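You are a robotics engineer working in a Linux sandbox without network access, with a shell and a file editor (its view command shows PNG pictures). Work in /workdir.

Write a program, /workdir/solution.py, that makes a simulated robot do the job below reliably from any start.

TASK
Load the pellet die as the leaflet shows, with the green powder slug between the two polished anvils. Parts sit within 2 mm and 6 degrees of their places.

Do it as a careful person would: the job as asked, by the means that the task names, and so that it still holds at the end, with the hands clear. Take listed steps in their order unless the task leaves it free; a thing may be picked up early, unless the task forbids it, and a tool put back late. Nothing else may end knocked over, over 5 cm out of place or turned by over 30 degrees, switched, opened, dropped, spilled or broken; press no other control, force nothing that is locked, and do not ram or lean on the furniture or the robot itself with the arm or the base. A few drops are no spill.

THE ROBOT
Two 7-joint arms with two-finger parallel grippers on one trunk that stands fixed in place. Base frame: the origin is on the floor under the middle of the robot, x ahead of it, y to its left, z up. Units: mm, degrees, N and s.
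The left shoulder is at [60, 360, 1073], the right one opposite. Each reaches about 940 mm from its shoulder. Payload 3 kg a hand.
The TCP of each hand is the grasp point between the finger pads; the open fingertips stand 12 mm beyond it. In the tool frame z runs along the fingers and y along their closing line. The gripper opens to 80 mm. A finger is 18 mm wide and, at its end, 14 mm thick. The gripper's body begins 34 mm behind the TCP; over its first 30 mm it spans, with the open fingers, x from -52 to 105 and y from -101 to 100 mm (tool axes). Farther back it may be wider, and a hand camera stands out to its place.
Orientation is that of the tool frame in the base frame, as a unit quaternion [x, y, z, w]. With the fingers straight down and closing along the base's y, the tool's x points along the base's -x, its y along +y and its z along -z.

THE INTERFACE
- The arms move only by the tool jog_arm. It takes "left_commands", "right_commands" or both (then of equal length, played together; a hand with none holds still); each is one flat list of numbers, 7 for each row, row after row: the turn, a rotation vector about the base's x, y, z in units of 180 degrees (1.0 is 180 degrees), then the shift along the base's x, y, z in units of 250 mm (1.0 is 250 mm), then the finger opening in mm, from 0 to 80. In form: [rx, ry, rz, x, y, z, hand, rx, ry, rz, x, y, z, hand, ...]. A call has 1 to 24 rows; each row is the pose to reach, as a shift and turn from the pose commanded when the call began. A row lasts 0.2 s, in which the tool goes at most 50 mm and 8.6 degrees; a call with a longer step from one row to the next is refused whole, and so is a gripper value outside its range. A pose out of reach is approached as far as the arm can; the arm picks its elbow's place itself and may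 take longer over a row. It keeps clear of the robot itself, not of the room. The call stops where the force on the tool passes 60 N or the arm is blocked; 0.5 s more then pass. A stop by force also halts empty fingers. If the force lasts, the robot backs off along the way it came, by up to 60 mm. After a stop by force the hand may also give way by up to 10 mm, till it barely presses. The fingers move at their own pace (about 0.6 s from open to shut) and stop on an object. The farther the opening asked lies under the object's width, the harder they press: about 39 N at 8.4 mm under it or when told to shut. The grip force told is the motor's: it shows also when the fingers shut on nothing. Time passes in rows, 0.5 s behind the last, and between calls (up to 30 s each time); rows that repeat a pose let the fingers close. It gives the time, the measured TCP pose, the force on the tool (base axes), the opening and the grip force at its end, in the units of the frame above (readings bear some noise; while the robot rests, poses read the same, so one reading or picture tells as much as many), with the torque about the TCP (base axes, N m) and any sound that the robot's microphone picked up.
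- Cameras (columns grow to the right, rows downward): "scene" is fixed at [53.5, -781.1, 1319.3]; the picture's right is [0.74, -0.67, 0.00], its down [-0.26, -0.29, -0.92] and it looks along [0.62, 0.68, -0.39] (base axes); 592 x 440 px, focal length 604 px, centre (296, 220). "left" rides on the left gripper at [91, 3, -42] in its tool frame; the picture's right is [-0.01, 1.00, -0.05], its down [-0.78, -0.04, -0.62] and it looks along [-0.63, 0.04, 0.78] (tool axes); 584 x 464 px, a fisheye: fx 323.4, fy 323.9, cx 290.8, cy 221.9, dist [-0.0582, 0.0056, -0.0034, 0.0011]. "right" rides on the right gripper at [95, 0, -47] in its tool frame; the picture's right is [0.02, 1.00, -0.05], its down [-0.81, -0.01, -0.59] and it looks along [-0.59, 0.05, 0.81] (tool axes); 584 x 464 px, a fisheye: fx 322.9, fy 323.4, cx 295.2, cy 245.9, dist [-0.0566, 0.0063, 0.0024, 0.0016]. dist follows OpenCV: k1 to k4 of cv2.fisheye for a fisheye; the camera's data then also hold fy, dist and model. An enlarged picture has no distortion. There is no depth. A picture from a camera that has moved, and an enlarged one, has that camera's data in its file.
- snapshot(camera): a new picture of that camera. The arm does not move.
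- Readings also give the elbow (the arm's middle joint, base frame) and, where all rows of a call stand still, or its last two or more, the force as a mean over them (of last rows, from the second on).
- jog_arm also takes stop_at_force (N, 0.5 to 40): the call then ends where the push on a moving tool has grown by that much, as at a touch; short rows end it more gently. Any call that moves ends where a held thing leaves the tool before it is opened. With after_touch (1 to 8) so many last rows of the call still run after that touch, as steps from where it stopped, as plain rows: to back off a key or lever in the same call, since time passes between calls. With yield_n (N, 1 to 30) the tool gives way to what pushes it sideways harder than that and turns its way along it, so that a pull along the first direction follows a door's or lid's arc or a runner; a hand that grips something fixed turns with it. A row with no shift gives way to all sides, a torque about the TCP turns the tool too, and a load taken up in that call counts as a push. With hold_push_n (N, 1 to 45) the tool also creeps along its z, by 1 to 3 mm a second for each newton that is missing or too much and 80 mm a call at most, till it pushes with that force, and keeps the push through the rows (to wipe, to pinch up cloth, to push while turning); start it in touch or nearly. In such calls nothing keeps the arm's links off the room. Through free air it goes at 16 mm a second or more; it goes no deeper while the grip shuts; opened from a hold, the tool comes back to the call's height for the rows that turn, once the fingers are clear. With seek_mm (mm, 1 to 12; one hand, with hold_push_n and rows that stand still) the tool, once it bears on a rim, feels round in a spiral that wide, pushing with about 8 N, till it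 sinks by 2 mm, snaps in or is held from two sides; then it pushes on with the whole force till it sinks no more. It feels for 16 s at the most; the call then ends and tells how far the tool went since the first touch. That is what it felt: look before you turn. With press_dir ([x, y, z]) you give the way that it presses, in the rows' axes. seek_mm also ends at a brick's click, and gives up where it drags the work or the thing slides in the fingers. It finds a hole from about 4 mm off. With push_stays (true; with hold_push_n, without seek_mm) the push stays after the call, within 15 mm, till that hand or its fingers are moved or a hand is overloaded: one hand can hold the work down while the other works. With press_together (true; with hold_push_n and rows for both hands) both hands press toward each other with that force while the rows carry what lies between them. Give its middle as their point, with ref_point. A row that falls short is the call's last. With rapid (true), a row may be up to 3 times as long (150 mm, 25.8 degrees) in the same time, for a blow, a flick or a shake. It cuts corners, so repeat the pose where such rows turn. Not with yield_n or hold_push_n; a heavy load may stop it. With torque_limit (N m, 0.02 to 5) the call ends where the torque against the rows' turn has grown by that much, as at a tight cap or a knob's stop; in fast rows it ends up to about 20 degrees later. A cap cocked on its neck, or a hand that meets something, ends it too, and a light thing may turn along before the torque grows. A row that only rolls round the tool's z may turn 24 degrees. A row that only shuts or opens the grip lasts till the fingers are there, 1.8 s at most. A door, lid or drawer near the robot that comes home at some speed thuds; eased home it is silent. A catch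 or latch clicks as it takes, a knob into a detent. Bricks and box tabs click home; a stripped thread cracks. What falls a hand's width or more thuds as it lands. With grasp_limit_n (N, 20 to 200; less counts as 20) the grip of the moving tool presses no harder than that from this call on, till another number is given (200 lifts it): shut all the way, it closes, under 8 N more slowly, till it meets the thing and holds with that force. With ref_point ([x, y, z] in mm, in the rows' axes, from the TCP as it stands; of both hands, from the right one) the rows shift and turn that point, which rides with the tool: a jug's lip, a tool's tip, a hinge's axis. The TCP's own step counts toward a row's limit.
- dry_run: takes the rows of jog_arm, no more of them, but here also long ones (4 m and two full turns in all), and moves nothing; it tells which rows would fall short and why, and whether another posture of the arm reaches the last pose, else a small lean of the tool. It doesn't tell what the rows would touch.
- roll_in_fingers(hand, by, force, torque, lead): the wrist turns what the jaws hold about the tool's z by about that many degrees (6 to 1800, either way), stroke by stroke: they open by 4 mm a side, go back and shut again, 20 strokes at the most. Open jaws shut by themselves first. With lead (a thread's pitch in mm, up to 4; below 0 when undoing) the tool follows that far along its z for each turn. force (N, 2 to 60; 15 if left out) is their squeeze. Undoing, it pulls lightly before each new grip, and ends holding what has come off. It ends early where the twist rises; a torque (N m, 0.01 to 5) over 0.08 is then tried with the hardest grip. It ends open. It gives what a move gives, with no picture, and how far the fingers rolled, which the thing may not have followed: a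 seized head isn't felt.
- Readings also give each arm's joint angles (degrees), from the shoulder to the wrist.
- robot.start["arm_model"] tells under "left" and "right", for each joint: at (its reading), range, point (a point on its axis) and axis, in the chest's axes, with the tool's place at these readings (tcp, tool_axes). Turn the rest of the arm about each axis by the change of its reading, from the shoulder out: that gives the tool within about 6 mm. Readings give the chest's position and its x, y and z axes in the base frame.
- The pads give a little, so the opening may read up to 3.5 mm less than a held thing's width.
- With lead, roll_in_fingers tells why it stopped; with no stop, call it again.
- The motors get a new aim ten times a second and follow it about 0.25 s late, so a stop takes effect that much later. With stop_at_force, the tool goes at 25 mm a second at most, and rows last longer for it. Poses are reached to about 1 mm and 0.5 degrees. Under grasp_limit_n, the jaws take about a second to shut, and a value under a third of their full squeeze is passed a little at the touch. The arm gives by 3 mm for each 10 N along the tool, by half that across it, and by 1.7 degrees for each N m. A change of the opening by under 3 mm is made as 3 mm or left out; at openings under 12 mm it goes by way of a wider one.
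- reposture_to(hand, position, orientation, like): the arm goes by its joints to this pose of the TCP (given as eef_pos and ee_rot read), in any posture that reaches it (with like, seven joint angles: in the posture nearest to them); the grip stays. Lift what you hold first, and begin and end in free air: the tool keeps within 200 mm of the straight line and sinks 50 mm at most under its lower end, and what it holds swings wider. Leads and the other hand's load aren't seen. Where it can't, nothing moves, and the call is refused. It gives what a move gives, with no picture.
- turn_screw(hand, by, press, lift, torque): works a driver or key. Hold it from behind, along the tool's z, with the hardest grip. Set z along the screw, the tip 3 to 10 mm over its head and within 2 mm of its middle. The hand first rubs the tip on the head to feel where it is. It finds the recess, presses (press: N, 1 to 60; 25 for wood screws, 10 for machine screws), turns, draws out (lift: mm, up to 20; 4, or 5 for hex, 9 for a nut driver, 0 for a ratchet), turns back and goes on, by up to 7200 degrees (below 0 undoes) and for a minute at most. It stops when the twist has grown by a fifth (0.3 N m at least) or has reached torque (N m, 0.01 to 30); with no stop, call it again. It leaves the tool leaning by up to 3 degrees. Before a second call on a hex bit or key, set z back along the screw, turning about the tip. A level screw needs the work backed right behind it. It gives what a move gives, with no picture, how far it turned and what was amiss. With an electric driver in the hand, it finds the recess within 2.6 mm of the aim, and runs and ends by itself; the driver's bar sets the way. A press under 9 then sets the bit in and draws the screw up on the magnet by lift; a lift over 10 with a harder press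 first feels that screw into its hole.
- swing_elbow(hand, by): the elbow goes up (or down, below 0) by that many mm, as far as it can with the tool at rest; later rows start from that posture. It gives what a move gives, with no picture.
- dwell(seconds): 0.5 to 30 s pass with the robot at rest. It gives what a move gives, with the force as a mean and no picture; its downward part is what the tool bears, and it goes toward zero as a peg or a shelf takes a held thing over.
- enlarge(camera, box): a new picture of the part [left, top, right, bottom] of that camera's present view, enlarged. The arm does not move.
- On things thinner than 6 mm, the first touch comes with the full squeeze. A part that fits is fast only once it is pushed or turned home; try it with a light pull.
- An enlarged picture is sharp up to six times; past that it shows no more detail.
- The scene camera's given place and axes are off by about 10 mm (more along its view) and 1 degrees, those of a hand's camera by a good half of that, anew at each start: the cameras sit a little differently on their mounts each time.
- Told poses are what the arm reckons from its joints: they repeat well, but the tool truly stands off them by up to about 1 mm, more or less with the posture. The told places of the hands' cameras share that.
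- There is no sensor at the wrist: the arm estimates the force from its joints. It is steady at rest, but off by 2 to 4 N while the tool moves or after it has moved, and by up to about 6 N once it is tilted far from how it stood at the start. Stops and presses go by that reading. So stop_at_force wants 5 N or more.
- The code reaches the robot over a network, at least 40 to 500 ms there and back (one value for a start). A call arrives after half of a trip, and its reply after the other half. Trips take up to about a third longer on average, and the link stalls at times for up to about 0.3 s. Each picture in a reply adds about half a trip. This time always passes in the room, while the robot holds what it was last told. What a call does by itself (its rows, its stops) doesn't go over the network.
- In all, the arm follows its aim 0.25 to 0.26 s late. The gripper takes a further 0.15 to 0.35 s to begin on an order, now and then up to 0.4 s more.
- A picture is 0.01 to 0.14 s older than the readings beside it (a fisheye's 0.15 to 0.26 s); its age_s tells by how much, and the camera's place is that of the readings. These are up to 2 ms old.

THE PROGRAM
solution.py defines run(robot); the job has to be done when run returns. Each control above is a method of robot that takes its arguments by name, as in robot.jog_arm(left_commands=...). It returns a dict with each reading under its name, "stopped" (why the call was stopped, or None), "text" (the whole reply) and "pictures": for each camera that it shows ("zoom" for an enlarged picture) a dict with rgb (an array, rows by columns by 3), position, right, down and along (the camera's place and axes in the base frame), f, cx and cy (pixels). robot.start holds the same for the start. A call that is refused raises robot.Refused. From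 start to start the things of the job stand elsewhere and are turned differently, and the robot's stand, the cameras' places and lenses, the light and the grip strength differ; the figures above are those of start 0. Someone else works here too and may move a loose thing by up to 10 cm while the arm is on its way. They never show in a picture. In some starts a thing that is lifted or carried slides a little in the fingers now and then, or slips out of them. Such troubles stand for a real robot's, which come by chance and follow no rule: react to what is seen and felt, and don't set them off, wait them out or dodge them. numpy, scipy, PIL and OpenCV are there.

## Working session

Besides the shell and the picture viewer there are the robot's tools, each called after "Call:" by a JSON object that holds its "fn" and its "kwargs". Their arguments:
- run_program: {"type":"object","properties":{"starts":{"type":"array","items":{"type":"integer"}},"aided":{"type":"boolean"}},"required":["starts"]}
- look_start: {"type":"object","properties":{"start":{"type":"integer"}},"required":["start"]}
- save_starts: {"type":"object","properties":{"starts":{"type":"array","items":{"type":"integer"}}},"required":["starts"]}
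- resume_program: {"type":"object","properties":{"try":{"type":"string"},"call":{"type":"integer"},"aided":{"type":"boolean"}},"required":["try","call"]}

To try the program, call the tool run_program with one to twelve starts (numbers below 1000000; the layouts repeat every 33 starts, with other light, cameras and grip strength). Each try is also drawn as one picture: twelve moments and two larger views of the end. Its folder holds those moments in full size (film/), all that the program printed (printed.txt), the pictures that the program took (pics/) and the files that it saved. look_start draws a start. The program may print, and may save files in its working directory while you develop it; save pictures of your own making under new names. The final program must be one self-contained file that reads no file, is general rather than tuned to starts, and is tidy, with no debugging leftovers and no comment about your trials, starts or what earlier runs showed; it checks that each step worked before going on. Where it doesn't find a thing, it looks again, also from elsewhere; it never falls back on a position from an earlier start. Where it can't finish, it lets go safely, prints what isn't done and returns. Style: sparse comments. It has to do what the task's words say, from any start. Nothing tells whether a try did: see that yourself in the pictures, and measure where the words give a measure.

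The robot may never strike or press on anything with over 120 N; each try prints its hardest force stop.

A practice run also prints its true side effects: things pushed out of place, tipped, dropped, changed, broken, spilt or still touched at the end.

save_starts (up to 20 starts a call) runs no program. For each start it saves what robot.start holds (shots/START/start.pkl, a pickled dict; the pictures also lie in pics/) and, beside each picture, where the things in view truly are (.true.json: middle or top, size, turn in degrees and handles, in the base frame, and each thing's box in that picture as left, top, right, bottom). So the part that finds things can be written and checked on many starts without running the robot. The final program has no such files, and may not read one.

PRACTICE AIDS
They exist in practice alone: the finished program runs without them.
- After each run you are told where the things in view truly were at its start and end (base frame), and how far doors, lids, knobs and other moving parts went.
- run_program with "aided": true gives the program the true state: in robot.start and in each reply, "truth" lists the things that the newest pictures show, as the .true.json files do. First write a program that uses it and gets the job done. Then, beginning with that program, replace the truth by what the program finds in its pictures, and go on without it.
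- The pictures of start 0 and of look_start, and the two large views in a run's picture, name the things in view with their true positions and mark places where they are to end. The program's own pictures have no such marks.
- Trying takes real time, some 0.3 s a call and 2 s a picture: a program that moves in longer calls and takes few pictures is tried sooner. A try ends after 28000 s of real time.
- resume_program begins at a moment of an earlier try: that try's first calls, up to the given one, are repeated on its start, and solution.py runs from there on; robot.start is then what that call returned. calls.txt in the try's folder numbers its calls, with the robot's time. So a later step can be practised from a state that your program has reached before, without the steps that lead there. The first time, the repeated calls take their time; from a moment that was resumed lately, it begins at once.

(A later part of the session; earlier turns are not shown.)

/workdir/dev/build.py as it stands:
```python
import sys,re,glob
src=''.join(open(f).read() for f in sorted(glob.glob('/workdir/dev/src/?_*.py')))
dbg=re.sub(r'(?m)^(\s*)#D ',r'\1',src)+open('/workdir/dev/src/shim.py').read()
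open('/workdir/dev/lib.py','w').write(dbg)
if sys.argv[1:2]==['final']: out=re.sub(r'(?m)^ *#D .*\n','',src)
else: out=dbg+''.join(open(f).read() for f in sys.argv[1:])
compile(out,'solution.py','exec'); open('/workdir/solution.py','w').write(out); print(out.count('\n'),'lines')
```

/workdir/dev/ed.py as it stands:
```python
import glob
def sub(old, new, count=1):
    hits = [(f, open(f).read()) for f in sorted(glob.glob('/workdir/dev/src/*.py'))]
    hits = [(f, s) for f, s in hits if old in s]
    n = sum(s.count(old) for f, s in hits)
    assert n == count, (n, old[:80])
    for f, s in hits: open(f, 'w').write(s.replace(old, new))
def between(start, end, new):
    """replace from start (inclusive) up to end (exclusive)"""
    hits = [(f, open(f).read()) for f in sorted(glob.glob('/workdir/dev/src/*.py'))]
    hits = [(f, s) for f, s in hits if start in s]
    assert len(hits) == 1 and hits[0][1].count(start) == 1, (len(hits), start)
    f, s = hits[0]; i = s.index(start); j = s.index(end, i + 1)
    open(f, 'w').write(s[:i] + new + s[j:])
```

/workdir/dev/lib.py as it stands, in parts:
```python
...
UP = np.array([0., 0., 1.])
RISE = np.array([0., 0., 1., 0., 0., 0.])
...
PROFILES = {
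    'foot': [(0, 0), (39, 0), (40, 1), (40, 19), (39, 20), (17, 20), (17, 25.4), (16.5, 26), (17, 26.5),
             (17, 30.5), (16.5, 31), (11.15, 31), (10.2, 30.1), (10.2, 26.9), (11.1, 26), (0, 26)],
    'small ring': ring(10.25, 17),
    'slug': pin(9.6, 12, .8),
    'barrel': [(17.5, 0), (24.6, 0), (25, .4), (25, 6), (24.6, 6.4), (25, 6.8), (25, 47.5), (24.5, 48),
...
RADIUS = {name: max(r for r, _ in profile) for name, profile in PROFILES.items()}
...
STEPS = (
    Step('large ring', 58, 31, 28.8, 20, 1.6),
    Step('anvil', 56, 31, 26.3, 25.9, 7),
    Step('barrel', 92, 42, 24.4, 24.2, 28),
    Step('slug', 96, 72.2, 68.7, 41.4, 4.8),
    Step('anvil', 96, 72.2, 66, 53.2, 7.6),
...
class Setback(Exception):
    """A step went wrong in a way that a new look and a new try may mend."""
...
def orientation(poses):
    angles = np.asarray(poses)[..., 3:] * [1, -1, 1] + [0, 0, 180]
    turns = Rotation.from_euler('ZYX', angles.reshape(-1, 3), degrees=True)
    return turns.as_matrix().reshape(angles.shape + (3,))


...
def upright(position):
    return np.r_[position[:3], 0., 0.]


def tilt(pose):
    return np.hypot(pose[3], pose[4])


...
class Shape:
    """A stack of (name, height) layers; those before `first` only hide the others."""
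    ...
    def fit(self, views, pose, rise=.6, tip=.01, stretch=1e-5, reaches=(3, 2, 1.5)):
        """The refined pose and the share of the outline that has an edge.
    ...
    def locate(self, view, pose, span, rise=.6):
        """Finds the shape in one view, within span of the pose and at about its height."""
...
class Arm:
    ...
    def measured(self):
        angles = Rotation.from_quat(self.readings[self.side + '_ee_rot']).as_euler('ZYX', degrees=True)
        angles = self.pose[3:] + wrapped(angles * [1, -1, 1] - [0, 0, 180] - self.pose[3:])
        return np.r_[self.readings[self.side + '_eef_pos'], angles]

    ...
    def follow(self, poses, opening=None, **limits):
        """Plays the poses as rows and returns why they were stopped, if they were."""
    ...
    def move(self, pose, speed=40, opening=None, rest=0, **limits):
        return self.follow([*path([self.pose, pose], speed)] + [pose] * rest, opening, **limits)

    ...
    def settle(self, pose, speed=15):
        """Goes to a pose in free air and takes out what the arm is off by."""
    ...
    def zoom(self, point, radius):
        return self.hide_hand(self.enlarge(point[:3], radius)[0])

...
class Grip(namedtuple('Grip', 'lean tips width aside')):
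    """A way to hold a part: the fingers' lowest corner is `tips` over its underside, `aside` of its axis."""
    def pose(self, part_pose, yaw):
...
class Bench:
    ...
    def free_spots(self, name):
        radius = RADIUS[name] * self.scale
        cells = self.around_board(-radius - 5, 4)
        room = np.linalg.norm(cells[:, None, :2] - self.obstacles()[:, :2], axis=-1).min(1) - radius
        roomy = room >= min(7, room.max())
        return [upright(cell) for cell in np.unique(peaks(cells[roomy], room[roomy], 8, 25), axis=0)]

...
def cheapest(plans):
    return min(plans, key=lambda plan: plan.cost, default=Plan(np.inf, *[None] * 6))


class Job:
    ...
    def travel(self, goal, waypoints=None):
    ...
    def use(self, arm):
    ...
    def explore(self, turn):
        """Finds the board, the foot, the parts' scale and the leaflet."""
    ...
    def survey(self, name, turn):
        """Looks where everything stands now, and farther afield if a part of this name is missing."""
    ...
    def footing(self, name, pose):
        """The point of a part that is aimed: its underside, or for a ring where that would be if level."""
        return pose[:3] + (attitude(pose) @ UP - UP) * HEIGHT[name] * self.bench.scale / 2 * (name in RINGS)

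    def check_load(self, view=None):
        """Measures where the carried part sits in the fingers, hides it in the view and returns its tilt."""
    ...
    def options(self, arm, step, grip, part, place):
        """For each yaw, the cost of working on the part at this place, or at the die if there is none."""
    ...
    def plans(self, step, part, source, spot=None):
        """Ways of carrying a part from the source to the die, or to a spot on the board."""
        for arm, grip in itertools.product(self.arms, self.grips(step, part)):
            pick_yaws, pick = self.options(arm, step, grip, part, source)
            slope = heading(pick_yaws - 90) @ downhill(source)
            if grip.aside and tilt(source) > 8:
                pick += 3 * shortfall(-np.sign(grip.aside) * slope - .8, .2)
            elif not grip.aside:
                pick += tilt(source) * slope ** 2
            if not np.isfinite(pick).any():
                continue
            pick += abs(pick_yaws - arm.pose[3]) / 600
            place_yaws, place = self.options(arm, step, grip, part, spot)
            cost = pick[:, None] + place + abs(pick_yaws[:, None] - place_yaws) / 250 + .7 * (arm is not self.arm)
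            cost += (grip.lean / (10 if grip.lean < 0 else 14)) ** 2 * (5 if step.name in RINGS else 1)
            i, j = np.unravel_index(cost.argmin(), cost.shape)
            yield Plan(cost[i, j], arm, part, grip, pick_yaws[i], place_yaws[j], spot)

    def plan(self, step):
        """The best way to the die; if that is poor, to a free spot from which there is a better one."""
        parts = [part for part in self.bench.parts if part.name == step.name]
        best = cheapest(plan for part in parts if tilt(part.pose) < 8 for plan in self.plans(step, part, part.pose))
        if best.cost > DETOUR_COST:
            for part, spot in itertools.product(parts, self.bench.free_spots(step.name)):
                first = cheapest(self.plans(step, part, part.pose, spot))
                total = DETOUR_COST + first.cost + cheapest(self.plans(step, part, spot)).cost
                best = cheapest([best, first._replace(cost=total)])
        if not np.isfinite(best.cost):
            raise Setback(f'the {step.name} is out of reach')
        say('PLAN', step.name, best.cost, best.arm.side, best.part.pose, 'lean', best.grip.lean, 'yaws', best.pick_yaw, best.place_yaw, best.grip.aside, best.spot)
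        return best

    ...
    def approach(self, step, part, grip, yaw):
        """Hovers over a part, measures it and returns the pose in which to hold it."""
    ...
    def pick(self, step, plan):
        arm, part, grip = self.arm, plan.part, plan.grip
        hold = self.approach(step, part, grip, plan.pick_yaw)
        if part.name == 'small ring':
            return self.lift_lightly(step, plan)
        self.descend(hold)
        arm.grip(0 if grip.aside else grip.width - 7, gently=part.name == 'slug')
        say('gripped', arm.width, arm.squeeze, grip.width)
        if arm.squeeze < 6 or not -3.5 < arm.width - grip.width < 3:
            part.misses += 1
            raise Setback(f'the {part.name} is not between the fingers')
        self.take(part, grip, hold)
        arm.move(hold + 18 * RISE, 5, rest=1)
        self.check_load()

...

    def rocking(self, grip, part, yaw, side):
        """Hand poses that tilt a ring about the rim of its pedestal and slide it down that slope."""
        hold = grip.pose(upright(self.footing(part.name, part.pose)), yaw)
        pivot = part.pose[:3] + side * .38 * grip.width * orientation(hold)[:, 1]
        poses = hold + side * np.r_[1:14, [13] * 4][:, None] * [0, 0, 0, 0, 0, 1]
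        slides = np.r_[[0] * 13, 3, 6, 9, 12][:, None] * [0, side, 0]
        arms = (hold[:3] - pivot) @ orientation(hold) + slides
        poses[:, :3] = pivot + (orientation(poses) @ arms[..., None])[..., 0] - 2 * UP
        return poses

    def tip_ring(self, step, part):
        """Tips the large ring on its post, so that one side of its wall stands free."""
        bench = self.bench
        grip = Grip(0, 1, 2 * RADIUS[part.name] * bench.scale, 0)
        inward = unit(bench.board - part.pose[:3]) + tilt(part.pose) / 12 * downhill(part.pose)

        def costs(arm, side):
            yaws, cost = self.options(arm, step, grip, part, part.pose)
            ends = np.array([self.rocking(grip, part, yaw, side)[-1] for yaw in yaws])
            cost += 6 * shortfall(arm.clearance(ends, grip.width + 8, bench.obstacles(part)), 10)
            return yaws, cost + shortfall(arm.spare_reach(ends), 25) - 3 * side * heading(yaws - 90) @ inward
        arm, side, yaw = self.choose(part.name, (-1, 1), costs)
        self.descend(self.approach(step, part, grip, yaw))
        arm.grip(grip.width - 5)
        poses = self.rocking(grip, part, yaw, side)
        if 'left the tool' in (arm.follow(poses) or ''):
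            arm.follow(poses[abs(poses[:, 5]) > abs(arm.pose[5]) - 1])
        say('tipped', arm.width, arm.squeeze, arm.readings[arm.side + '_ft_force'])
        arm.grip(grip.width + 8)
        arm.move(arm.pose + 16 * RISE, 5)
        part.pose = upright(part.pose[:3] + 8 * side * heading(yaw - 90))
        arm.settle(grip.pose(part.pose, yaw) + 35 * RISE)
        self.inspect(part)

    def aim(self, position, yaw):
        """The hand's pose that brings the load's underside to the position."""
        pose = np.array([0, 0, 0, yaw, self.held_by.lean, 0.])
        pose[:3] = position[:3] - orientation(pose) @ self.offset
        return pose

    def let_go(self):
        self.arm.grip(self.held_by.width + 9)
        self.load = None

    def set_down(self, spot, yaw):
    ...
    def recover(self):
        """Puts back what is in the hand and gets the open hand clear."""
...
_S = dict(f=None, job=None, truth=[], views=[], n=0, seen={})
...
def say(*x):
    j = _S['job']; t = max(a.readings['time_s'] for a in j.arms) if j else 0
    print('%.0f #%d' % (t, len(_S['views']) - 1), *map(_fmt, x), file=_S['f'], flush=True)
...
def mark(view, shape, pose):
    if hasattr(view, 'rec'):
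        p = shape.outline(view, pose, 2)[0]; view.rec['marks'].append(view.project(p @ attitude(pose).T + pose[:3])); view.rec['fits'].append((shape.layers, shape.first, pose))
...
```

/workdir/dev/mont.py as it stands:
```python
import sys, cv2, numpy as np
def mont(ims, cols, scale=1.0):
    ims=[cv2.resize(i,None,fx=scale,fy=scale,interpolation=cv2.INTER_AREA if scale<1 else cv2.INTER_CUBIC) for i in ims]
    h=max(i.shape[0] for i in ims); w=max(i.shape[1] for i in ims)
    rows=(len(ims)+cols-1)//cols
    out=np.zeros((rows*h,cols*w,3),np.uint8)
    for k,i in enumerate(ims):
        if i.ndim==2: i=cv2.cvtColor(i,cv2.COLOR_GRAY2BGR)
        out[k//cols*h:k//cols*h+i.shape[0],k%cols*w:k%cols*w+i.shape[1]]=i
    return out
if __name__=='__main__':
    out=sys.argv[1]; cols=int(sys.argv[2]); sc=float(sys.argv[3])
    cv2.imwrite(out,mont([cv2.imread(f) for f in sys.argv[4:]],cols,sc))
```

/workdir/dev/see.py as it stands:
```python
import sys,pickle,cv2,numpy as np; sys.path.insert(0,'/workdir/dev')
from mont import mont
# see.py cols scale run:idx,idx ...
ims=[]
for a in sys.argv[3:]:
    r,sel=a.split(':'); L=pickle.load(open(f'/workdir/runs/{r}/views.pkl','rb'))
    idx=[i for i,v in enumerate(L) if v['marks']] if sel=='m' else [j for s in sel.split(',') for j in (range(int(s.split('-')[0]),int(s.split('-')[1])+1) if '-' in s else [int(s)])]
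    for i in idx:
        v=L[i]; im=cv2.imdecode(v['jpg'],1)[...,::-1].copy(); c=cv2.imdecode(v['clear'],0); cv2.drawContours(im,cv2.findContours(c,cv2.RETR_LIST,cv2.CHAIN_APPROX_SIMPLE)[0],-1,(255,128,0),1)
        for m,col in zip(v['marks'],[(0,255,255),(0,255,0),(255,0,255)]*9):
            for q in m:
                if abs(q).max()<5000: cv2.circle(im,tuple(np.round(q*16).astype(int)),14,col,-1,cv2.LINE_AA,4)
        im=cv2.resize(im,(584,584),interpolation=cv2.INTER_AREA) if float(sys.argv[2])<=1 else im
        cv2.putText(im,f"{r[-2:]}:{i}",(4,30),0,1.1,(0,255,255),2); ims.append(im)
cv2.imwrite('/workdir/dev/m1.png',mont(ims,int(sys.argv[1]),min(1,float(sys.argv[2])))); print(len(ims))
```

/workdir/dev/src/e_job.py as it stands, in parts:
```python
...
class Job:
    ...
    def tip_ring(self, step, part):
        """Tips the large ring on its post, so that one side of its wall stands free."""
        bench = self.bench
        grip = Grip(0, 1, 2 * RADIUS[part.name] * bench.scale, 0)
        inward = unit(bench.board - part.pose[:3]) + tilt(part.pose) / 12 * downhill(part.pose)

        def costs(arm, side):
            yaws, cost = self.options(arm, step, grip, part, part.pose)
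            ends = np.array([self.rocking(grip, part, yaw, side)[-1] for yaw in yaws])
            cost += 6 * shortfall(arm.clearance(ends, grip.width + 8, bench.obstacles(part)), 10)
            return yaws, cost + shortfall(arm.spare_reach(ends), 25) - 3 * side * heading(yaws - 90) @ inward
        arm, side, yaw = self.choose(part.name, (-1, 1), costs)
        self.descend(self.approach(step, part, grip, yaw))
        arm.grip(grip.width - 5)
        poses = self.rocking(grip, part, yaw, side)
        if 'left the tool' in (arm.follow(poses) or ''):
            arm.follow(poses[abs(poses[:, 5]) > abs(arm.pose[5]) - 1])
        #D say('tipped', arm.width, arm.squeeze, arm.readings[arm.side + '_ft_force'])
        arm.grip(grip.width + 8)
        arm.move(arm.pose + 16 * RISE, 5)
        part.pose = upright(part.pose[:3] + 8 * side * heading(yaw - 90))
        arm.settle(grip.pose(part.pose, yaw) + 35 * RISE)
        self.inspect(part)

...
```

```bash
cd /workdir; for r in 021_start21 026_start21 028_start21 026_start6; do echo == $r; grep -E " foot \[|touch|in air|PLAN large|load large" runs/$r/out.txt | cut -c1-130 | head -14; done; cat dev/exp10.py | head -50
```

```text
== 021_start21
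== 026_start21
28 #3 find foot [40.9 39.3 38.6 38.1] ERR[-4.5 -0.5 9.0]
28 #3 find foot [40.8 40.5 40.4 37.9] ERR[-3.3 3.7 10.6]
28 #3 find foot [49.1 49.1 49.0 48.4] ERR[-6.0 8.0 11.2]
28 #3 find foot [55.2 54.5 54.0 54.0] ERR[-3.8 5.2 6.8]
28 #3 find foot [56.4 56.4 55.8 51.7] ERR[-2.6 3.4 2.4]
28 #3 find foot [49.9 49.2 49.1 46.7] ERR[-2.3 3.7 3.0]
46 #9 foot [659.7 -123.8 851.5 -0.0 0.0] 0.897 1.070 ERR[0.2 -0.3 -1.0] level 860 1.062
55 #11 PLAN large ring 0.124 left [630.7 222.0 869.5 0.0 0.0] lean 0 yaws 137.7 136.3 None
69 #12   touch 0 0.000 50 50.30 2.50
74 #12   touch 1 9.90 50 50.40 0.600
76 #12   in air 50.30 0.000
76 #13 load large ring share 0.327 False moved [5.2 -0.9 -0.0 10.7 17.0] 50.30 0.000 ERR[8.5 -3.7 6.7] tilt 7 yaw 11
90 #14   touch 2 -6.20 50 50.30 0.100
95 #14   touch 3 3.70 50 50.30 0.100
== 028_start21
31 #3 find foot [41.5 39.4 39.3 37.8] ERR[-5.0 -0.5 10.0]
31 #3 find foot [41.0 41.0 40.9 40.7] ERR[-5.8 2.8 10.6]
31 #3 find foot [49.4 49.2 49.2 48.0] ERR[-6.4 8.0 11.2]
31 #3 find foot [55.3 55.3 54.8 54.3] ERR[-5.2 6.2 8.8]
31 #3 find foot [57.8 57.7 53.3 53.2] ERR[-2.0 3.5 2.4]
31 #3 find foot [51.7 51.6 50.9 43.4] ERR[-1.8 3.7 3.0]
49 #9 foot [659.3 -123.3 852.1 -0.0 -0.0] 0.896 1.066 ERR[-0.2 0.2 -0.4] level 860 1.062
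== 026_start6
20 #3 find foot [33.6 33.3 32.4 31.4] ERR[-5.6 3.2 10.0]
20 #3 find foot [34.2 33.9 33.8 32.7] ERR[-2.4 -2.5 1.6]
20 #3 find foot [40.2 40.0 39.8 38.8] ERR[-6.8 8.9 12.2]
20 #3 find foot [47.2 47.1 46.9 27.6] ERR[-4.9 6.8 8.8]
20 #3 find foot [53.0 52.4 51.9 49.6] ERR[-3.2 4.2 3.4]
20 #3 find foot [48.6 48.2 47.3 44.1] ERR[-3.7 4.5 4.0]
33 #9 foot [758.7 -82.1 859.4 -0.0 0.0] 0.872 1.079 ERR[-1.2 0.7 0.1] level 868 1.087
40 #11 PLAN large ring 3.35 left [721.6 231.7 877.4 0.0 0.0] lean -8 yaws 132.2 134.9 None
51 #12   touch 0 0.000 50 51.00 4.30
55 #12   touch 1 9.90 51 51.30 0.000
60 #12   touch 2 -6.20 50 51.30 11.20
64 #12   touch 3 3.70 51 51.30 0.000
69 #12   touch 4 -12.40 50 51.00 8.80
74 #12   touch 5 -2.50 51 50.60 38.20
np.set_printoptions(precision=1,suppress=True,linewidth=170)
def run(robot):
    b=B(robot)
    try: go(b,robot)
    finally: pass
def go(b,robot):
    h='left'; a=Arm(b,h); o=Arm(b,'right'); o.go([300,-550,1200]); f=open('out.txt','w')
    def say(*x): print(*x,file=f,flush=True)
    T=lambda n,i=0:b.truth(NM[n],robot.start)[i]
    k=np.mean([T('plunger')['size'][2]/50,T('barrel')['size'][2]/48,T('barrel')['size'][0]/50,T('large')['size'][0]/48,T('small')['size'][0]/34])
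    def tr(n):
        b.snap(h); t=b.truth(NM[n]); return np.array(t[0]['centre']),t[0]['tilt'],t[0]['yaw']
    def feel(m=4):
        out=[]
        for i in range(m): b.upd(robot.dwell(seconds=.5)); out.append('%.1f/%.1f'%a.wf()[:2])
        return ' '.join(out)
    rng=np.random.default_rng(1)
    for n,y0 in (('large',180),('small',100)):
        c0=np.array(T(n)['centre']); r=max(r for r,z in SH[n][0])*k; g=round(2*r*.966); done=0
        a.go(np.r_[a.p[:2],1000]); a.go(c0+UP*120,orient(y0),g=round(2*r+8)); t=tr(n)
        for i in range(26):
            c=np.r_[t[0][:2],c0[2]-2.5*k]; dy=rng.uniform(-6,6); R=orient(y0+(t[2]+15-y0+15)%30-15+dy); tip=-3
            a.go(c+UP*22,R,g=round(2*r+8)); a.go(c+UP*(12+tip),R,hold=1); a.go(g=g,hold=3); w=a.wf()[:2]; g0=g
            g+=-1 if w[1]<.3 else (1 if 30>w[1]>5 else 0)
            if not .25<w[1]<5: say(n,'dy %.0f'%dy,g0,w); a.go(g=round(2*r+8),hold=3); continue
            r1=a.go(a.p+UP*7,step=1); t=tr(n); d=lambda:'[%.0f %d]'%(t[0][2]-b.p(h)[2]+12,t[1]); msg=[n,'dy %.0f'%dy,g0,w,'S' if r1['stopped'] else '',d()]
            if t[0][2]-c0[2]>2:
                msg+=[feel()]; p=a.p.copy(); a.rows([(p+UP*(j%6<3)*8,R) for j in range(24)]); t=tr(n); msg+=[d()]
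                for dg in (3,6,0):
                    if t[0][2]-c0[2]>2: a.go(g=g0-dg,hold=3); msg+=['| -%d'%dg,feel(3)]; a.rows([(p+UP*(j%6<3)*8,R) for j in range(24)]); t=tr(n); msg+=[d()]
                if t[0][2]-c0[2]>2: a.go(a.p+np.r_[c0[:2]-t[0][:2],0]); a.go(a.p-UP*(t[0][2]-c0[2]+.5),step=1,hold=2); msg+=['| down',feel(2)]
                done+=1
            say(*msg); a.go(g=round(2*r+8),hold=3); a.go(a.p+UP*10); t=tr(n)
            if done>=7: breakgrep: runs/021_start21/out.txt: No such file or directory
```

```bash
cd /workdir; cat > dev/x_soft.py <<'E'

def experiment(job):
    job.explore(0); job.survey('large ring', 0)
    b, arm, step = job.bench, job.arm, STEPS[0]
    part = [p for p in b.parts if p.name == 'large ring'][0]
    grip = Grip(0, 0, 48 * b.scale, 0)
    yaws, cost = job.options(arm, step, grip, part, part.pose); yaw = yaws[(cost + abs(yaws - 190) / 100).argmin()]
    hold = job.approach(step, part, grip, yaw)
    say('X level', b.level + 18, part.pose, b.scale)
    # touch the top with half-open fingers
    arm.grip(34); arm.settle(hold + 9 * RISE)
    log = []
    for z in range(8, 0, -1):
        arm.move(hold + z * RISE, rest=2); log.append('%d:%.1f/%.1f' % (z, arm.measured()[2] - hold[2], arm.readings[arm.side + '_ft_force'][2]))
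    say('X touch', *log)
    arm.move(hold + 9 * RISE); arm.grip(grip.width + 8)
    for tips in (5, 4, 3, 2, 1, 0):
        arm.move(hold + tips * RISE, rest=1); log = []
        for d in (3, 6, 9):
            arm.grip(grip.width - d); log.append('%d: %.1f/%.1f z%.1f' % (arm.opening, arm.width, arm.squeeze, arm.measured()[2] - hold[2]))
        arm.zoom(part.pose[:3] + 4 * UP, 36)
        t = [t for t in _S['truth'] if t['name'] == 'large seal ring'][0]
        say('X tips', tips, *log, t['centre'], t['tilt'], t['size'])
        arm.grip(grip.width + 8)
    arm.move(hold + 30 * RISE)
E
python3 dev/build.py dev/x_soft.py
```

```text
1479 lines
```

Call:
{"fn": "run_program", "kwargs": {"starts": [7], "aided": true}}

```text
start 7: the program ran to its end; ended at 109 s after 90 calls; force stops 0; side effects: none; picture: runs/039_start7/film.png
truly, at the start (base frame, mm): die foot middle [740.0, -5.0, 874.0], turned 79.0 degrees; large seal ring middle [757.0, 339.0, 881.0], turned 168.0 degrees; polished anvil middle [723.0, 167.0, 878.0], turned -103.0 degrees; die barrel middle [829.0, 342.0, 893.0], turned -18.0 degrees; green powder slug middle [720.0, 93.0, 876.0], turned 24.0 degrees; polished anvil middle [809.0, 149.0, 878.0], turned -62.0 degrees; long plunger middle [807.0, 108.0, 894.0], turned 166.0 degrees; small seal ring middle [743.0, 255.0, 881.0], turned 171.0 degrees; die parts board middle [778.0, 217.0, 871.0], turned -99.0 degrees; balance power switch middle [947.0, 358.0, 910.0], turned to -7.0 degrees (shut -7.0, open 7.0); balance tare button middle [964.0, 216.0, 911.0], slid to -0.0 (shut 0.0, open 3.0); die leaflet middle [820.0, -295.0, 992.0], turned -86.0 degrees; hot plate stirrer heat dial middle [973.0, 75.0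, 912.0], turned to 63.9 degrees (shut 0.0, open 240.0); glass rod middle [918.0, 51.0, 863.0], turned -84.0 degrees
truly, at the end (base frame, mm): die foot middle [740.0, -5.0, 874.0], turned 79.0 degrees; large seal ring middle [757.0, 339.0, 881.0], turned 171.0 degrees; polished anvil middle [724.0, 167.0, 878.0], turned -102.0 degrees; die barrel middle [828.0, 342.0, 893.0], turned -18.0 degrees; green powder slug middle [721.0, 93.0, 876.0], turned 24.0 degrees; polished anvil middle [809.0, 150.0, 878.0], turned -62.0 degrees; long plunger middle [807.0, 108.0, 894.0], turned 166.0 degrees; small seal ring middle [744.0, 255.0, 881.0], turned 171.0 degrees; die parts board middle [778.0, 217.0, 871.0], turned -99.0 degrees; balance power switch middle [947.0, 358.0, 910.0], turned to -7.0 degrees (shut -7.0, open 7.0); balance tare button middle [964.0, 216.0, 911.0], slid to -0.0 (shut 0.0, open 3.0); balance middle [1059.0, 297.0, 897.0], turned -84.0 degrees; main bench first top drawer middle [845.0, 129.0, 687.0], slid to 0.0 (shut 0.0, open 370.0); glass rod middle [918.0, 51.0, 863.0], turned -84.0 degrees; hot plate stirrer heat dial middle [973.0, 75.0, 912.0], turned to 63.9 degrees (shut 0.0, open 240.0); balance pan middle [1101.0, 301.0, 946.0], slid to 0.0 (shut -1.0, open 6.0)
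truly, parts that move: balance power switch turns from -7 (shut) to 7 (open) degrees: -7 at the start, -7 to -7 on the way, -7 at the end; balance tare button slides from 0 (shut) to 3 (open) mm: -0 at the start, -0 to -0 on the way, -0 at the end; hot plate stirrer heat dial turns from 0 (shut) to 240 (open) degrees: 63.9 at the start, 63.9 to 63.9 on the way, 63.9 at the end; hot plate stirrer power switch turns from -7 (shut) to 7 (open) degrees: -7 at the start, -7 to -7 on the way, -7 at the end; balance pan slides from -1 (shut) to 6 (open) mm: 0 at the start, 0 to 0 on the way, 0 at the end; hot plate stirrer speed dial turns from 0 (shut) to 240 (open) degrees: 93.3 at the start, 93.3 to 93.3 on the way, 93.3 at the end; main bench first top drawer slides from 0 (shut) to 370 (open) mm: 0 at the start, 0 to 0 on the way, 0 at the end
```

```bash
cd /workdir; grep -E " X |STOP|inspect" runs/039_start7/out.txt | cut -c1-220; python3 dev/see.py 3 1 039_start7:13-18
```

```text
47 #12 inspect large ring [756.9 337.7 879.7 -0.1 0.1] share 0.775 moved [1.3 0.8 1.0] ERR[-0.1 -1.2 1.1] yaw 168
47 #12 X level 878.7 [756.9 337.7 879.7 -0.1 0.1] 0.945
60 #12 X touch 8:8.2/0.6 7:7.3/0.4 6:6.1/0.6 5:5.3/1.7 4:5.2/3.5 3:5.1/5.8 2:5.0/7.1 1:4.9/9.0
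67 #13 X tips 5 42: 42.0/0.0 z4.8 39: 38.9/0.0 z4.8 36: 35.8/0.0 z4.8 [756.0 339.0 881.0] 0 [45.00 45.00 5.00]
74 #14 X tips 4 42: 42.0/0.7 z4.4 39: 38.9/0.1 z4.7 36: 36.1/0.0 z4.7 [757.0 339.0 881.0] 0 [45.00 45.00 5.00]
82 #15 X tips 3 42: 43.7/8.5 z2.6 39: 43.1/24.8 z2.6 36: 43.1/42.5 z2.6 [757.0 338.0 881.0] 0 [45.00 45.00 5.00]
89 #16 X tips 2 42: 43.7/9.2 z1.5 39: 43.1/23.9 z1.5 36: 43.1/42.0 z1.5 [757.0 338.0 881.0] 0 [45.00 45.00 5.00]
98 #17 X tips 1 42: 43.7/9.3 z0.3 39: 43.4/24.8 z0.4 36: 43.1/42.3 z0.5 [757.0 338.0 881.0] 0 [45.00 45.00 5.00]
106 #18 X tips 0 42: 43.7/9.2 z-0.2 39: 43.4/24.3 z-0.2 36: 43.1/41.8 z-0.2 [757.0 339.0 881.0] 0 [45.00 45.00 5.00]
6
```

View /workdir/dev/m1.png

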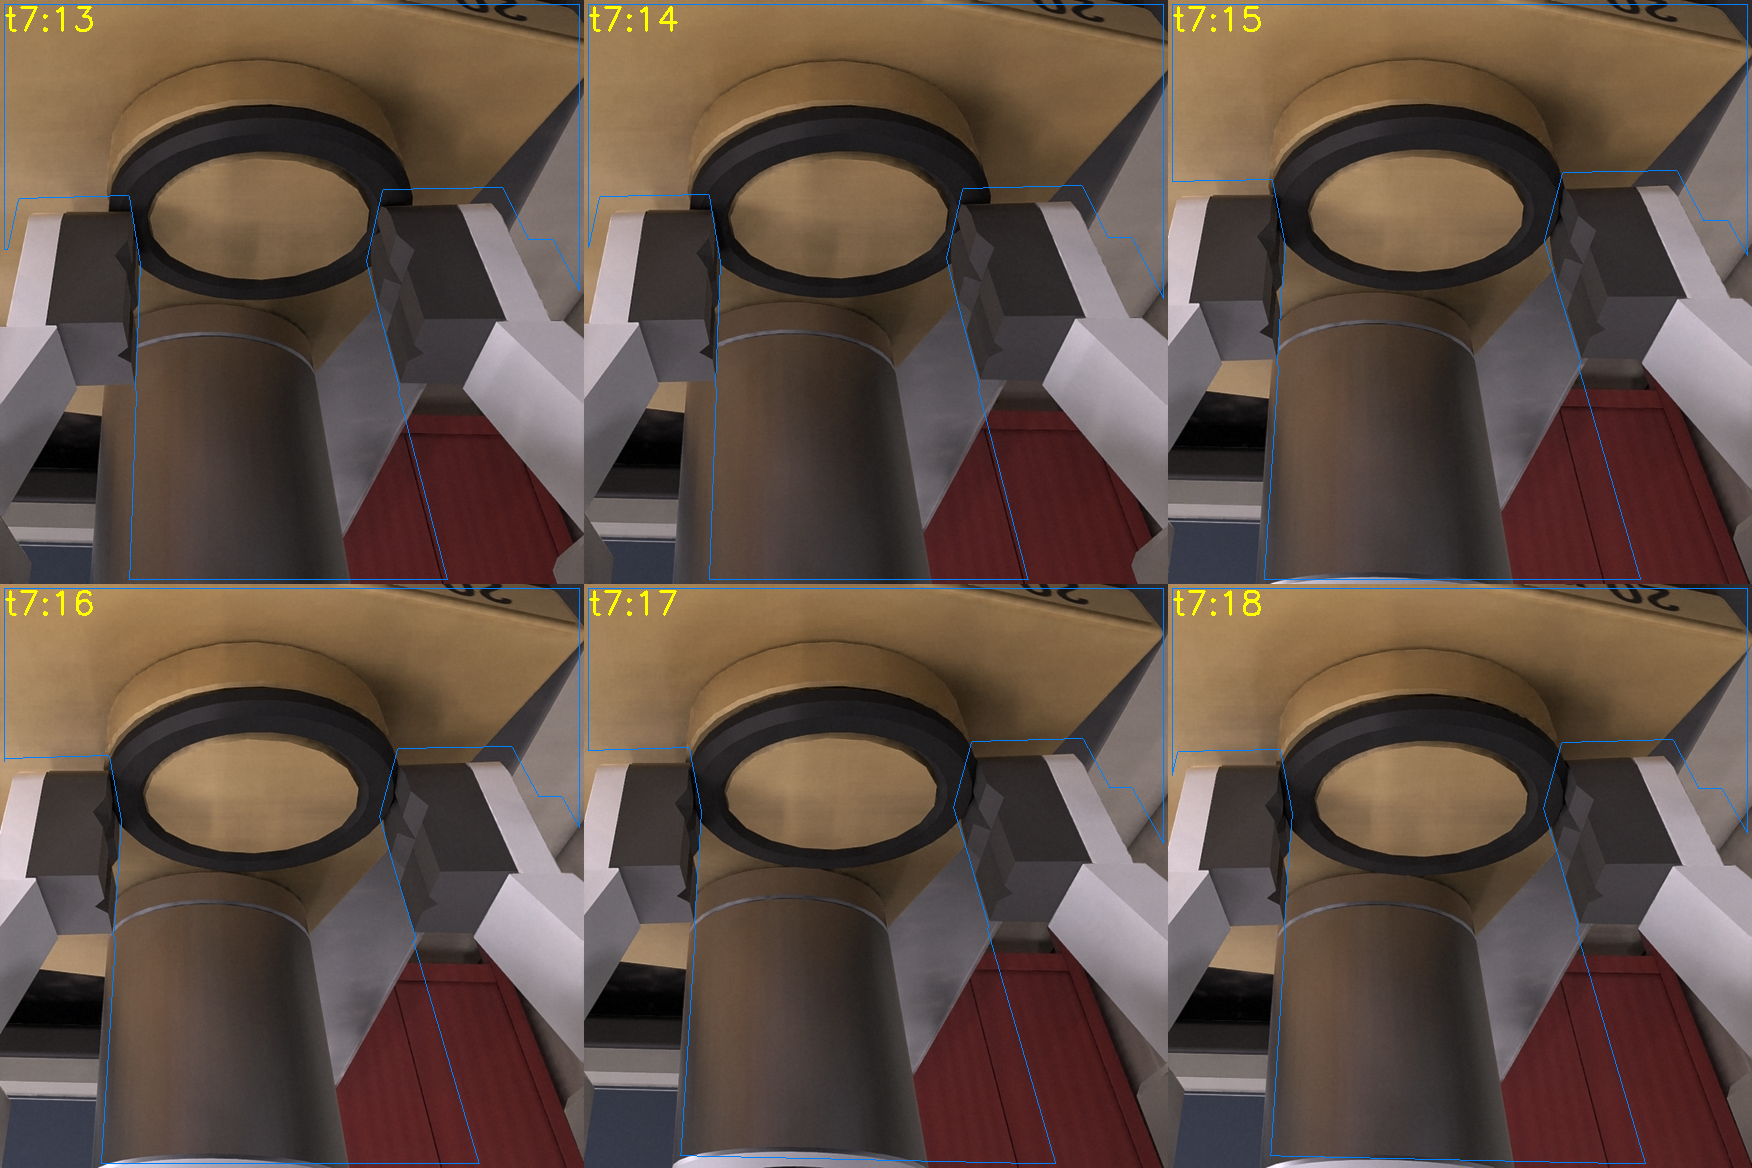

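```bash
cd /workdir; python3 dev/see.py 3 1 038_start7:23,31,27 038_start0:23,31 037_start0:15
```

```text
6
```

View /workdir/dev/m1.png

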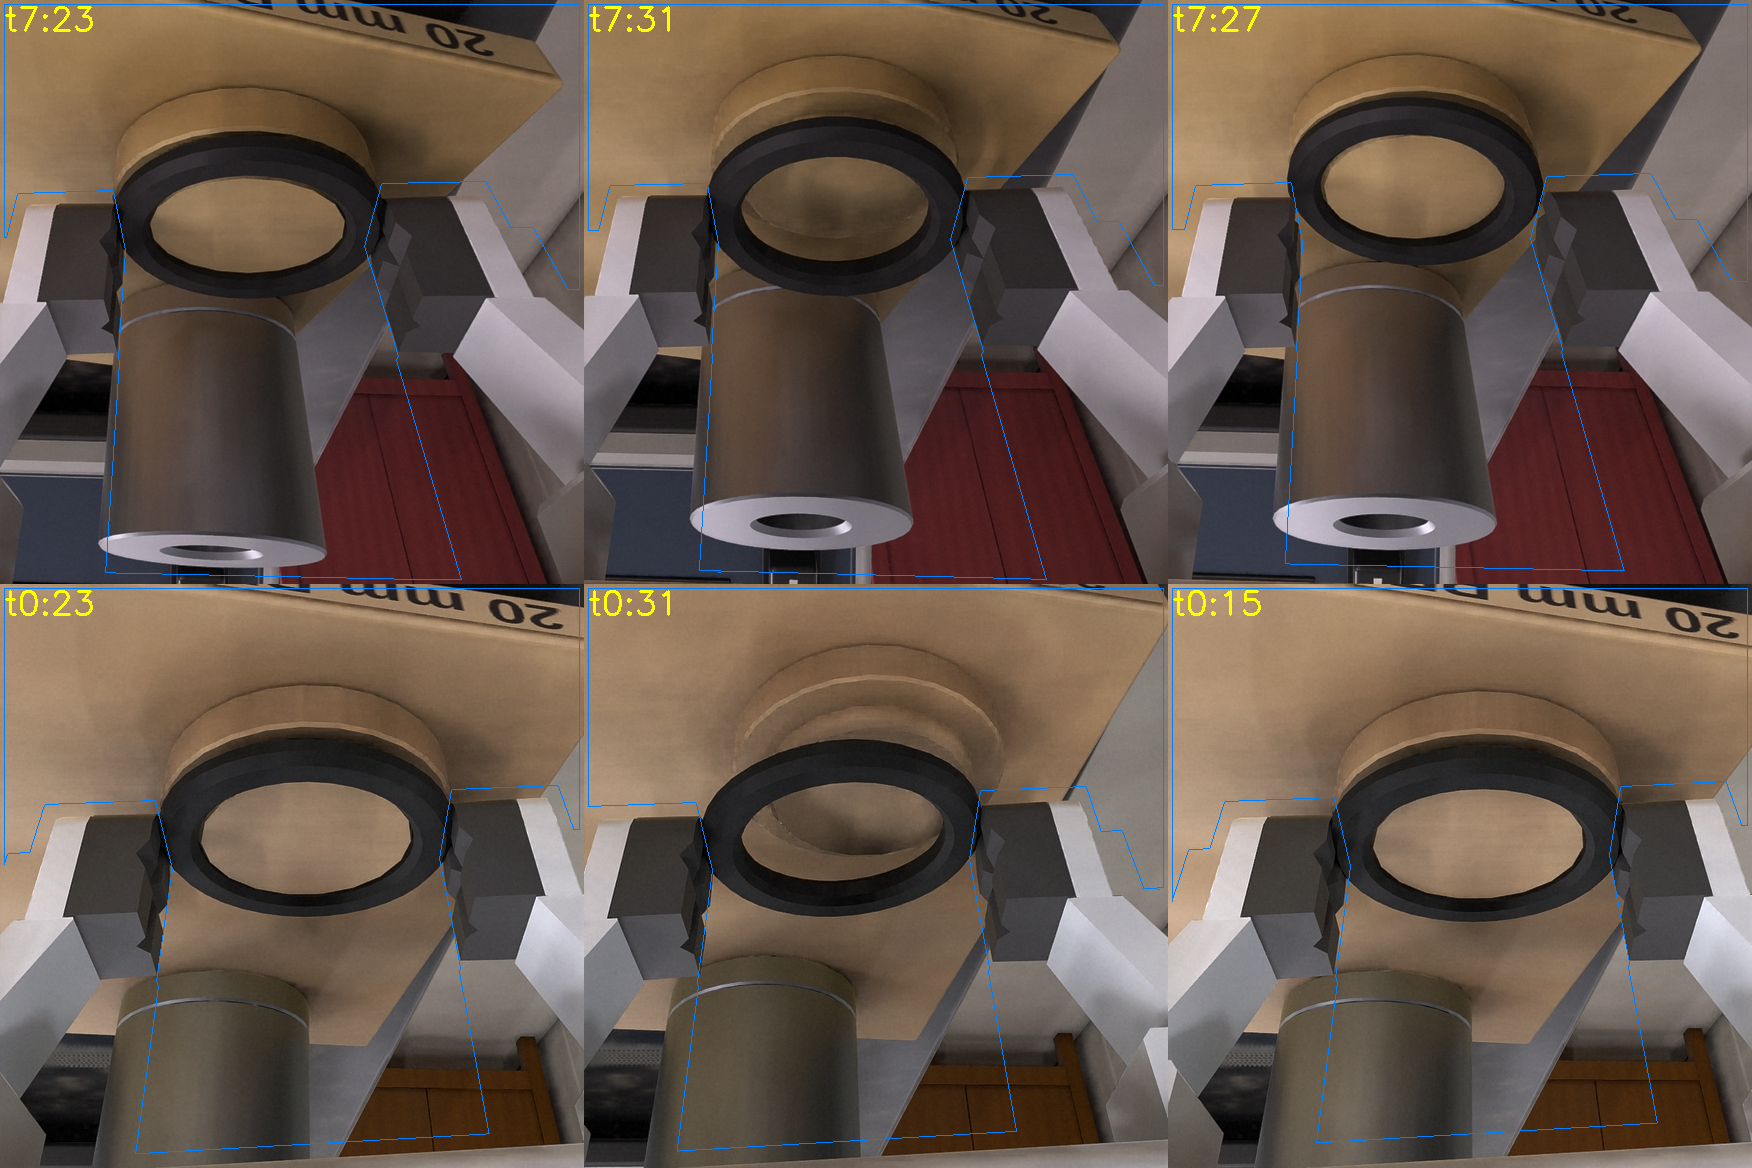

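```bash
cd /workdir/dev; python3 - <<'E'
from ed import *
between("    def rocking(", "    def tip_ring(", '''    def rocking(self, grip, part, yaw, side):
        """Hand poses that tilt a ring about the rim of its pedestal, then slide it down that slope.

        The ring bears the grip only while it is pressed down, and slides only as that press eases.
        """
        hold = grip.pose(upright(self.footing(part.name, part.pose)), yaw)
        pivot = part.pose[:3] + side * .38 * grip.width * orientation(hold)[:, 1]
        rolls, slides = np.r_[0:14, [13] * 3], np.r_[[0] * 14, 4, 8, 12]
        poses = hold + np.outer(rolls, [0, 0, 0, 0, 0, side])
        levers = (hold[:3] - pivot) @ orientation(hold) + np.outer(slides, [0, side, 0])
        poses[:, :3] = pivot + (orientation(poses) @ levers[..., None])[..., 0] + np.outer(slides / 5 - 1.4, UP)
        return poses

''')
sub("grip = Grip(0, 1, 2 * RADIUS", "grip = Grip(0, 1.7, 2 * RADIUS")
sub("""        poses = self.rocking(grip, part, yaw, side)
        if 'left the tool' in (arm.follow(poses) or ''):
            arm.follow(poses[abs(poses[:, 5]) > abs(arm.pose[5]) - 1])
""", """        arm.follow(self.rocking(grip, part, yaw, side))
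""")
sub("#D say('tipped', arm.width, arm.squeeze, arm.readings[arm.side + '_ft_force'])", "#D say('tipped', arm.width, arm.squeeze, arm.readings[arm.side + '_ft_force']); _S['tipped'] = [arm.squeeze, (arm.readings['stopped'] or '')[11:18]]")
sub("arm.grip(0 if grip.aside else grip.width - 7, gently=part.name == 'slug')", "arm.grip(grip.width - (3 if grip.aside else 7), gently=part.name in ('slug', 'large ring'))")
sub("if grip.aside and tilt(source) > 8:", "if grip.aside and tilt(source) > 4:")
sub("for part in parts if tilt(part.pose) < 8 for", "for part in parts if tilt(part.pose) < 4 for")
E
cat > x_cyc.py <<'E'

def TR(job, n='large seal ring'):
    t = [t for t in job.arm.readings['truth'] if t['name'] == n]
    return np.r_[t[0]['centre'], t[0]['tilt'], t[0]['yaw']] if t else np.zeros(5)
def retry(job, f):
    for _ in range(4):
        try: return f()
        except Setback as e:
            say('X   setback', e); job.recover()
            if _S['part'] not in job.bench.parts: job.bench.parts.append(_S['part'])
            t = TR(job); _S['part'].pose[:2] = t[:2]
    raise Setback('stuck')
def experiment(job):
    job.explore(0); job.survey('large ring', 0)
    b, step = job.bench, STEPS[0]; k = b.scale
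    part = _S['part'] = [p for p in b.parts if p.name == 'large ring'][0]
    PROFILES['post'] = [(0, 0), (23, 0), (23, 8), (15.5, 8), (15.5, 12), (0, 12)]
    post = Shape([('post', 0)], 1.)
    def carry(spots):
        plan = cheapest(p for s in spots for p in job.plans(step, part, part.pose, s))
        if not np.isfinite(plan.cost): raise Setback('no plan')
        job.use(plan.arm); job.pick(step, plan); return plan
    for cycle in range(8):
        for n in range(6):
            b0 = TR(job, 'die barrel')
            retry(job, lambda: job.tip_ring(step, part))
            say('X', cycle, n, _S['tipped'], 'tilt %.0f true %d' % (tilt(part.pose), TR(job)[3]), 'drift', (TR(job, 'die barrel') - b0)[:2])
            if tilt(part.pose) > 4.5: break
        seen = part.pose.copy()
        plan = retry(job, lambda: carry(b.free_spots(part.name)[:4]))
        w = job.arm.width, job.arm.squeeze
        job.set_down(plan.spot, plan.place_yaw)
        job.arm.zoom(plan.spot[:3], 50); say('X    down', w, TR(job)[2] - b.level - 10, TR(job)[3:])
        job.travel(Grip(0, 0, 0, 0).pose(upright(seen), plan.pick_yaw) + 40 * RISE)
        p0 = upright(np.r_[seen[:2], b.level + 10.5]); v = job.arm.zoom(p0[:3] + 8 * UP, 50)
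        p, share = post.locate(v, p0, 20); p, share = post.fit([v], p, .3, stretch=.03, reaches=(6, 4, 3, 2)); mark(v, post, p)
        b.board[:2] += (p[:3] - b.post(part.name))[:2]
        home = upright(p[:3] + 8 * UP)
        plan = retry(job, lambda: carry([home])); arm = job.arm; w = arm.width, arm.squeeze
        job.travel(job.aim(home[:3] + 24 * UP, plan.place_yaw)); job.check_load()
        arm.settle(job.aim(home[:3] + 10 * UP, plan.place_yaw)); arm.move(job.aim(home[:3] + 1.8 * UP, plan.place_yaw), 1.5, rest=1)
        job.let_go(); arm.move(arm.pose + 30 * RISE, 8); part.pose = home; part.misses = 0
        arm.zoom(home[:3], 50); say('X    back', w, share, TR(job)[2] - b.level - 18, TR(job)[3:])
E
cd ..; python3 dev/build.py dev/x_cyc.py
```

```text
1498 lines
```

Call:
{"fn": "run_program", "kwargs": {"starts": [7,0], "aided": true}}

```text
start 7: the program ran to its end; ended at 698 s after 482 calls; force stops 0; side effects: none; picture: runs/040_start7/film.png
truly, at the start (base frame, mm): die foot middle [740.0, -5.0, 874.0], turned 79.0 degrees; large seal ring middle [757.0, 339.0, 881.0], turned 168.0 degrees; polished anvil middle [723.0, 167.0, 878.0], turned -103.0 degrees; die barrel middle [829.0, 342.0, 893.0], turned -18.0 degrees; green powder slug middle [720.0, 93.0, 876.0], turned 24.0 degrees; polished anvil middle [809.0, 149.0, 878.0], turned -62.0 degrees; long plunger middle [807.0, 108.0, 894.0], turned 166.0 degrees; small seal ring middle [743.0, 255.0, 881.0], turned 171.0 degrees; die parts board middle [778.0, 217.0, 871.0], turned -99.0 degrees; balance power switch middle [947.0, 358.0, 910.0], turned to -7.0 degrees (shut -7.0, open 7.0); balance tare button middle [964.0, 216.0, 911.0], slid to -0.0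 (shut 0.0, open 3.0); die leaflet middle [820.0, -295.0, 992.0], turned -86.0 degrees; hot plate stirrer heat dial middle [973.0, 75.0, 912.0], turned to 63.9 degrees (shut 0.0, open 240.0); glass rod middle [918.0, 51.0, 863.0], turned -84.0 degrees
truly, at the end (base frame, mm): die foot middle [740.0, -5.0, 874.0], turned 79.0 degrees; large seal ring middle [772.0, 317.0, 883.0], turned -71.0 degrees; polished anvil middle [738.0, 143.0, 878.0], turned -102.0 degrees; die barrel middle [845.0, 316.0, 893.0], turned -19.0 degrees; green powder slug middle [734.0, 70.0, 876.0], turned 23.0 degrees; polished anvil middle [822.0, 125.0, 878.0], turned -63.0 degrees; long plunger middle [821.0, 84.0, 894.0], turned 166.0 degrees; small seal ring middle [758.0, 233.0, 881.0], turned 171.0 degrees; die parts board middle [792.0, 195.0, 871.0], turned -99.0 degrees; balance power switch middle [947.0, 358.0, 910.0], turned to -7.0 degrees (shut -7.0, open 7.0); balance tare button middle [964.0, 216.0, 911.0], slid to -0.0 (shut 0.0, open 3.0); balance middle [1059.0, 297.0, 897.0], turned -84.0 degrees; glass rod middle [918.0, 51.0, 863.0], turned -84.0 degrees; hot plate stirrer heat dial middle [973.0, 75.0, 912.0], turned to 63.9 degrees (shut 0.0, open 240.0); main bench first top drawer middle [845.0, 129.0, 687.0], slid to 0.0 (shut 0.0, open 370.0); balance pan middle [1101.0, 301.0, 946.0], slid to 0.0 (shut -1.0, open 6.0)
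truly, parts that move: balance power switch turns from -7 (shut) to 7 (open) degrees: -7 at the start, -7 to -7 on the way, -7 at the end; balance tare button slides from 0 (shut) to 3 (open) mm: -0 at the start, -0 to -0 on the way, -0 at the end; hot plate stirrer heat dial turns from 0 (shut) to 240 (open) degrees: 63.9 at the start, 63.9 to 63.9 on the way, 63.9 at the end; hot plate stirrer power switch turns from -7 (shut) to 7 (open) degrees: -7 at the start, -7 to -7 on the way, -7 at the end; balance pan slides from -1 (shut) to 6 (open) mm: 0 at the start, 0 to 0 on the way, 0 at the end; hot plate stirrer speed dial turns from 0 (shut) to 240 (open) degrees: 93.3 at the start, 93.3 to 93.3 on the way, 93.3 at the end; main bench first top drawer slides from 0 (shut) to 370 (open) mm: 0 at the start, 0 to 0 on the way, 0 at the end

start 0: the program ran to its end; ended at 680 s after 472 calls; force stops 0; side effects: none; picture: runs/040_start0/film.png
truly, at the start (base frame, mm): die foot middle [674.0, -72.0, 864.0], turned -161.0 degrees; large seal ring middle [661.0, 263.0, 869.0], turned -4.0 degrees; polished anvil middle [629.0, 105.0, 866.0], turned -113.0 degrees; die barrel middle [762.0, 256.0, 881.0], turned 99.0 degrees; green powder slug middle [667.0, 59.0, 864.0], turned -169.0 degrees; polished anvil middle [728.0, 99.0, 866.0], turned -60.0 degrees; long plunger middle [716.0, 31.0, 882.0], turned -51.0 degrees; small seal ring middle [658.0, 180.0, 869.0], turned -7.0 degrees; die leaflet middle [686.0, -392.0, 982.0], turned -90.0 degrees; die parts board middle [700.0, 147.0, 860.0], turned -92.0 degrees; balance power switch middle [907.0, 251.0, 895.0], turned to -7.0 degrees (shut -7.0, open 7.0); balance tare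 button middle [909.0, 122.0, 896.0], slid to -0.0 (shut 0.0, open 3.0); chalk suspension tube middle [875.0, -228.0, 902.0], turned -90.0 degrees; chalk suspension tube middle [876.0, -305.0, 902.0], turned -90.0 degrees; hot plate stirrer speed dial middle [896.0, -123.0, 902.0], turned to 101.3 degrees (shut 0.0, open 240.0)
truly, at the end (base frame, mm): die foot middle [674.0, -72.0, 864.0], turned -161.0 degrees; large seal ring middle [655.0, 271.0, 871.0], turned -169.0 degrees; polished anvil middle [625.0, 110.0, 866.0], turned -114.0 degrees; die barrel middle [760.0, 259.0, 881.0], turned 98.0 degrees; green powder slug middle [664.0, 63.0, 864.0], turned -169.0 degrees; polished anvil middle [725.0, 103.0, 866.0], turned -60.0 degrees; long plunger middle [712.0, 35.0, 882.0], turned -52.0 degrees; small seal ring middle [654.0, 186.0, 869.0], turned -4.0 degrees; die parts board middle [696.0, 153.0, 860.0], turned -92.0 degrees; balance power switch middle [907.0, 251.0, 895.0], turned to -7.0 degrees (shut -7.0, open 7.0); balance tare button middle [909.0, 122.0, 896.0], slid to -0.0 (shut 0.0, open 3.0); main bench first top drawer middle [773.0, 40.0, 677.0], slid to 0.0 (shut 0.0, open 370.0); balance middle [1002.0, 186.0, 883.0], turned -90.0 degrees; glass rod middle [839.0, -45.0, 853.0], turned -90.0 degrees; hot plate stirrer heat dial middle [895.0, -26.0, 902.0], turned to 200.2 degrees (shut 0.0, open 240.0); balance pan middle [1041.0, 187.0, 927.0], slid to -0.0 (shut -1.0, open 6.0)
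truly, parts that move: balance power switch turns from -7 (shut) to 7 (open) degrees: -7 at the start, -7 to -7 on the way, -7 at the end; balance tare button slides from 0 (shut) to 3 (open) mm: -0 at the start, -0 to -0 on the way, -0 at the end; hot plate stirrer speed dial turns from 0 (shut) to 240 (open) degrees: 101.3 at the start, 101.3 to 101.3 on the way, 101.3 at the end; hot plate stirrer heat dial turns from 0 (shut) to 240 (open) degrees: 200.2 at the start, 200.2 to 200.2 on the way, 200.2 at the end; hot plate stirrer power switch turns from -7 (shut) to 7 (open) degrees: -7 at the start, -7 to -7 on the way, -7 at the end; balance pan slides from -1 (shut) to 6 (open) mm: -0 at the start, -0 to -0 on the way, -0 at the end; main bench first top drawer slides from 0 (shut) to 370 (open) mm: 0 at the start, 0 to 0 on the way, 0 at the end
```

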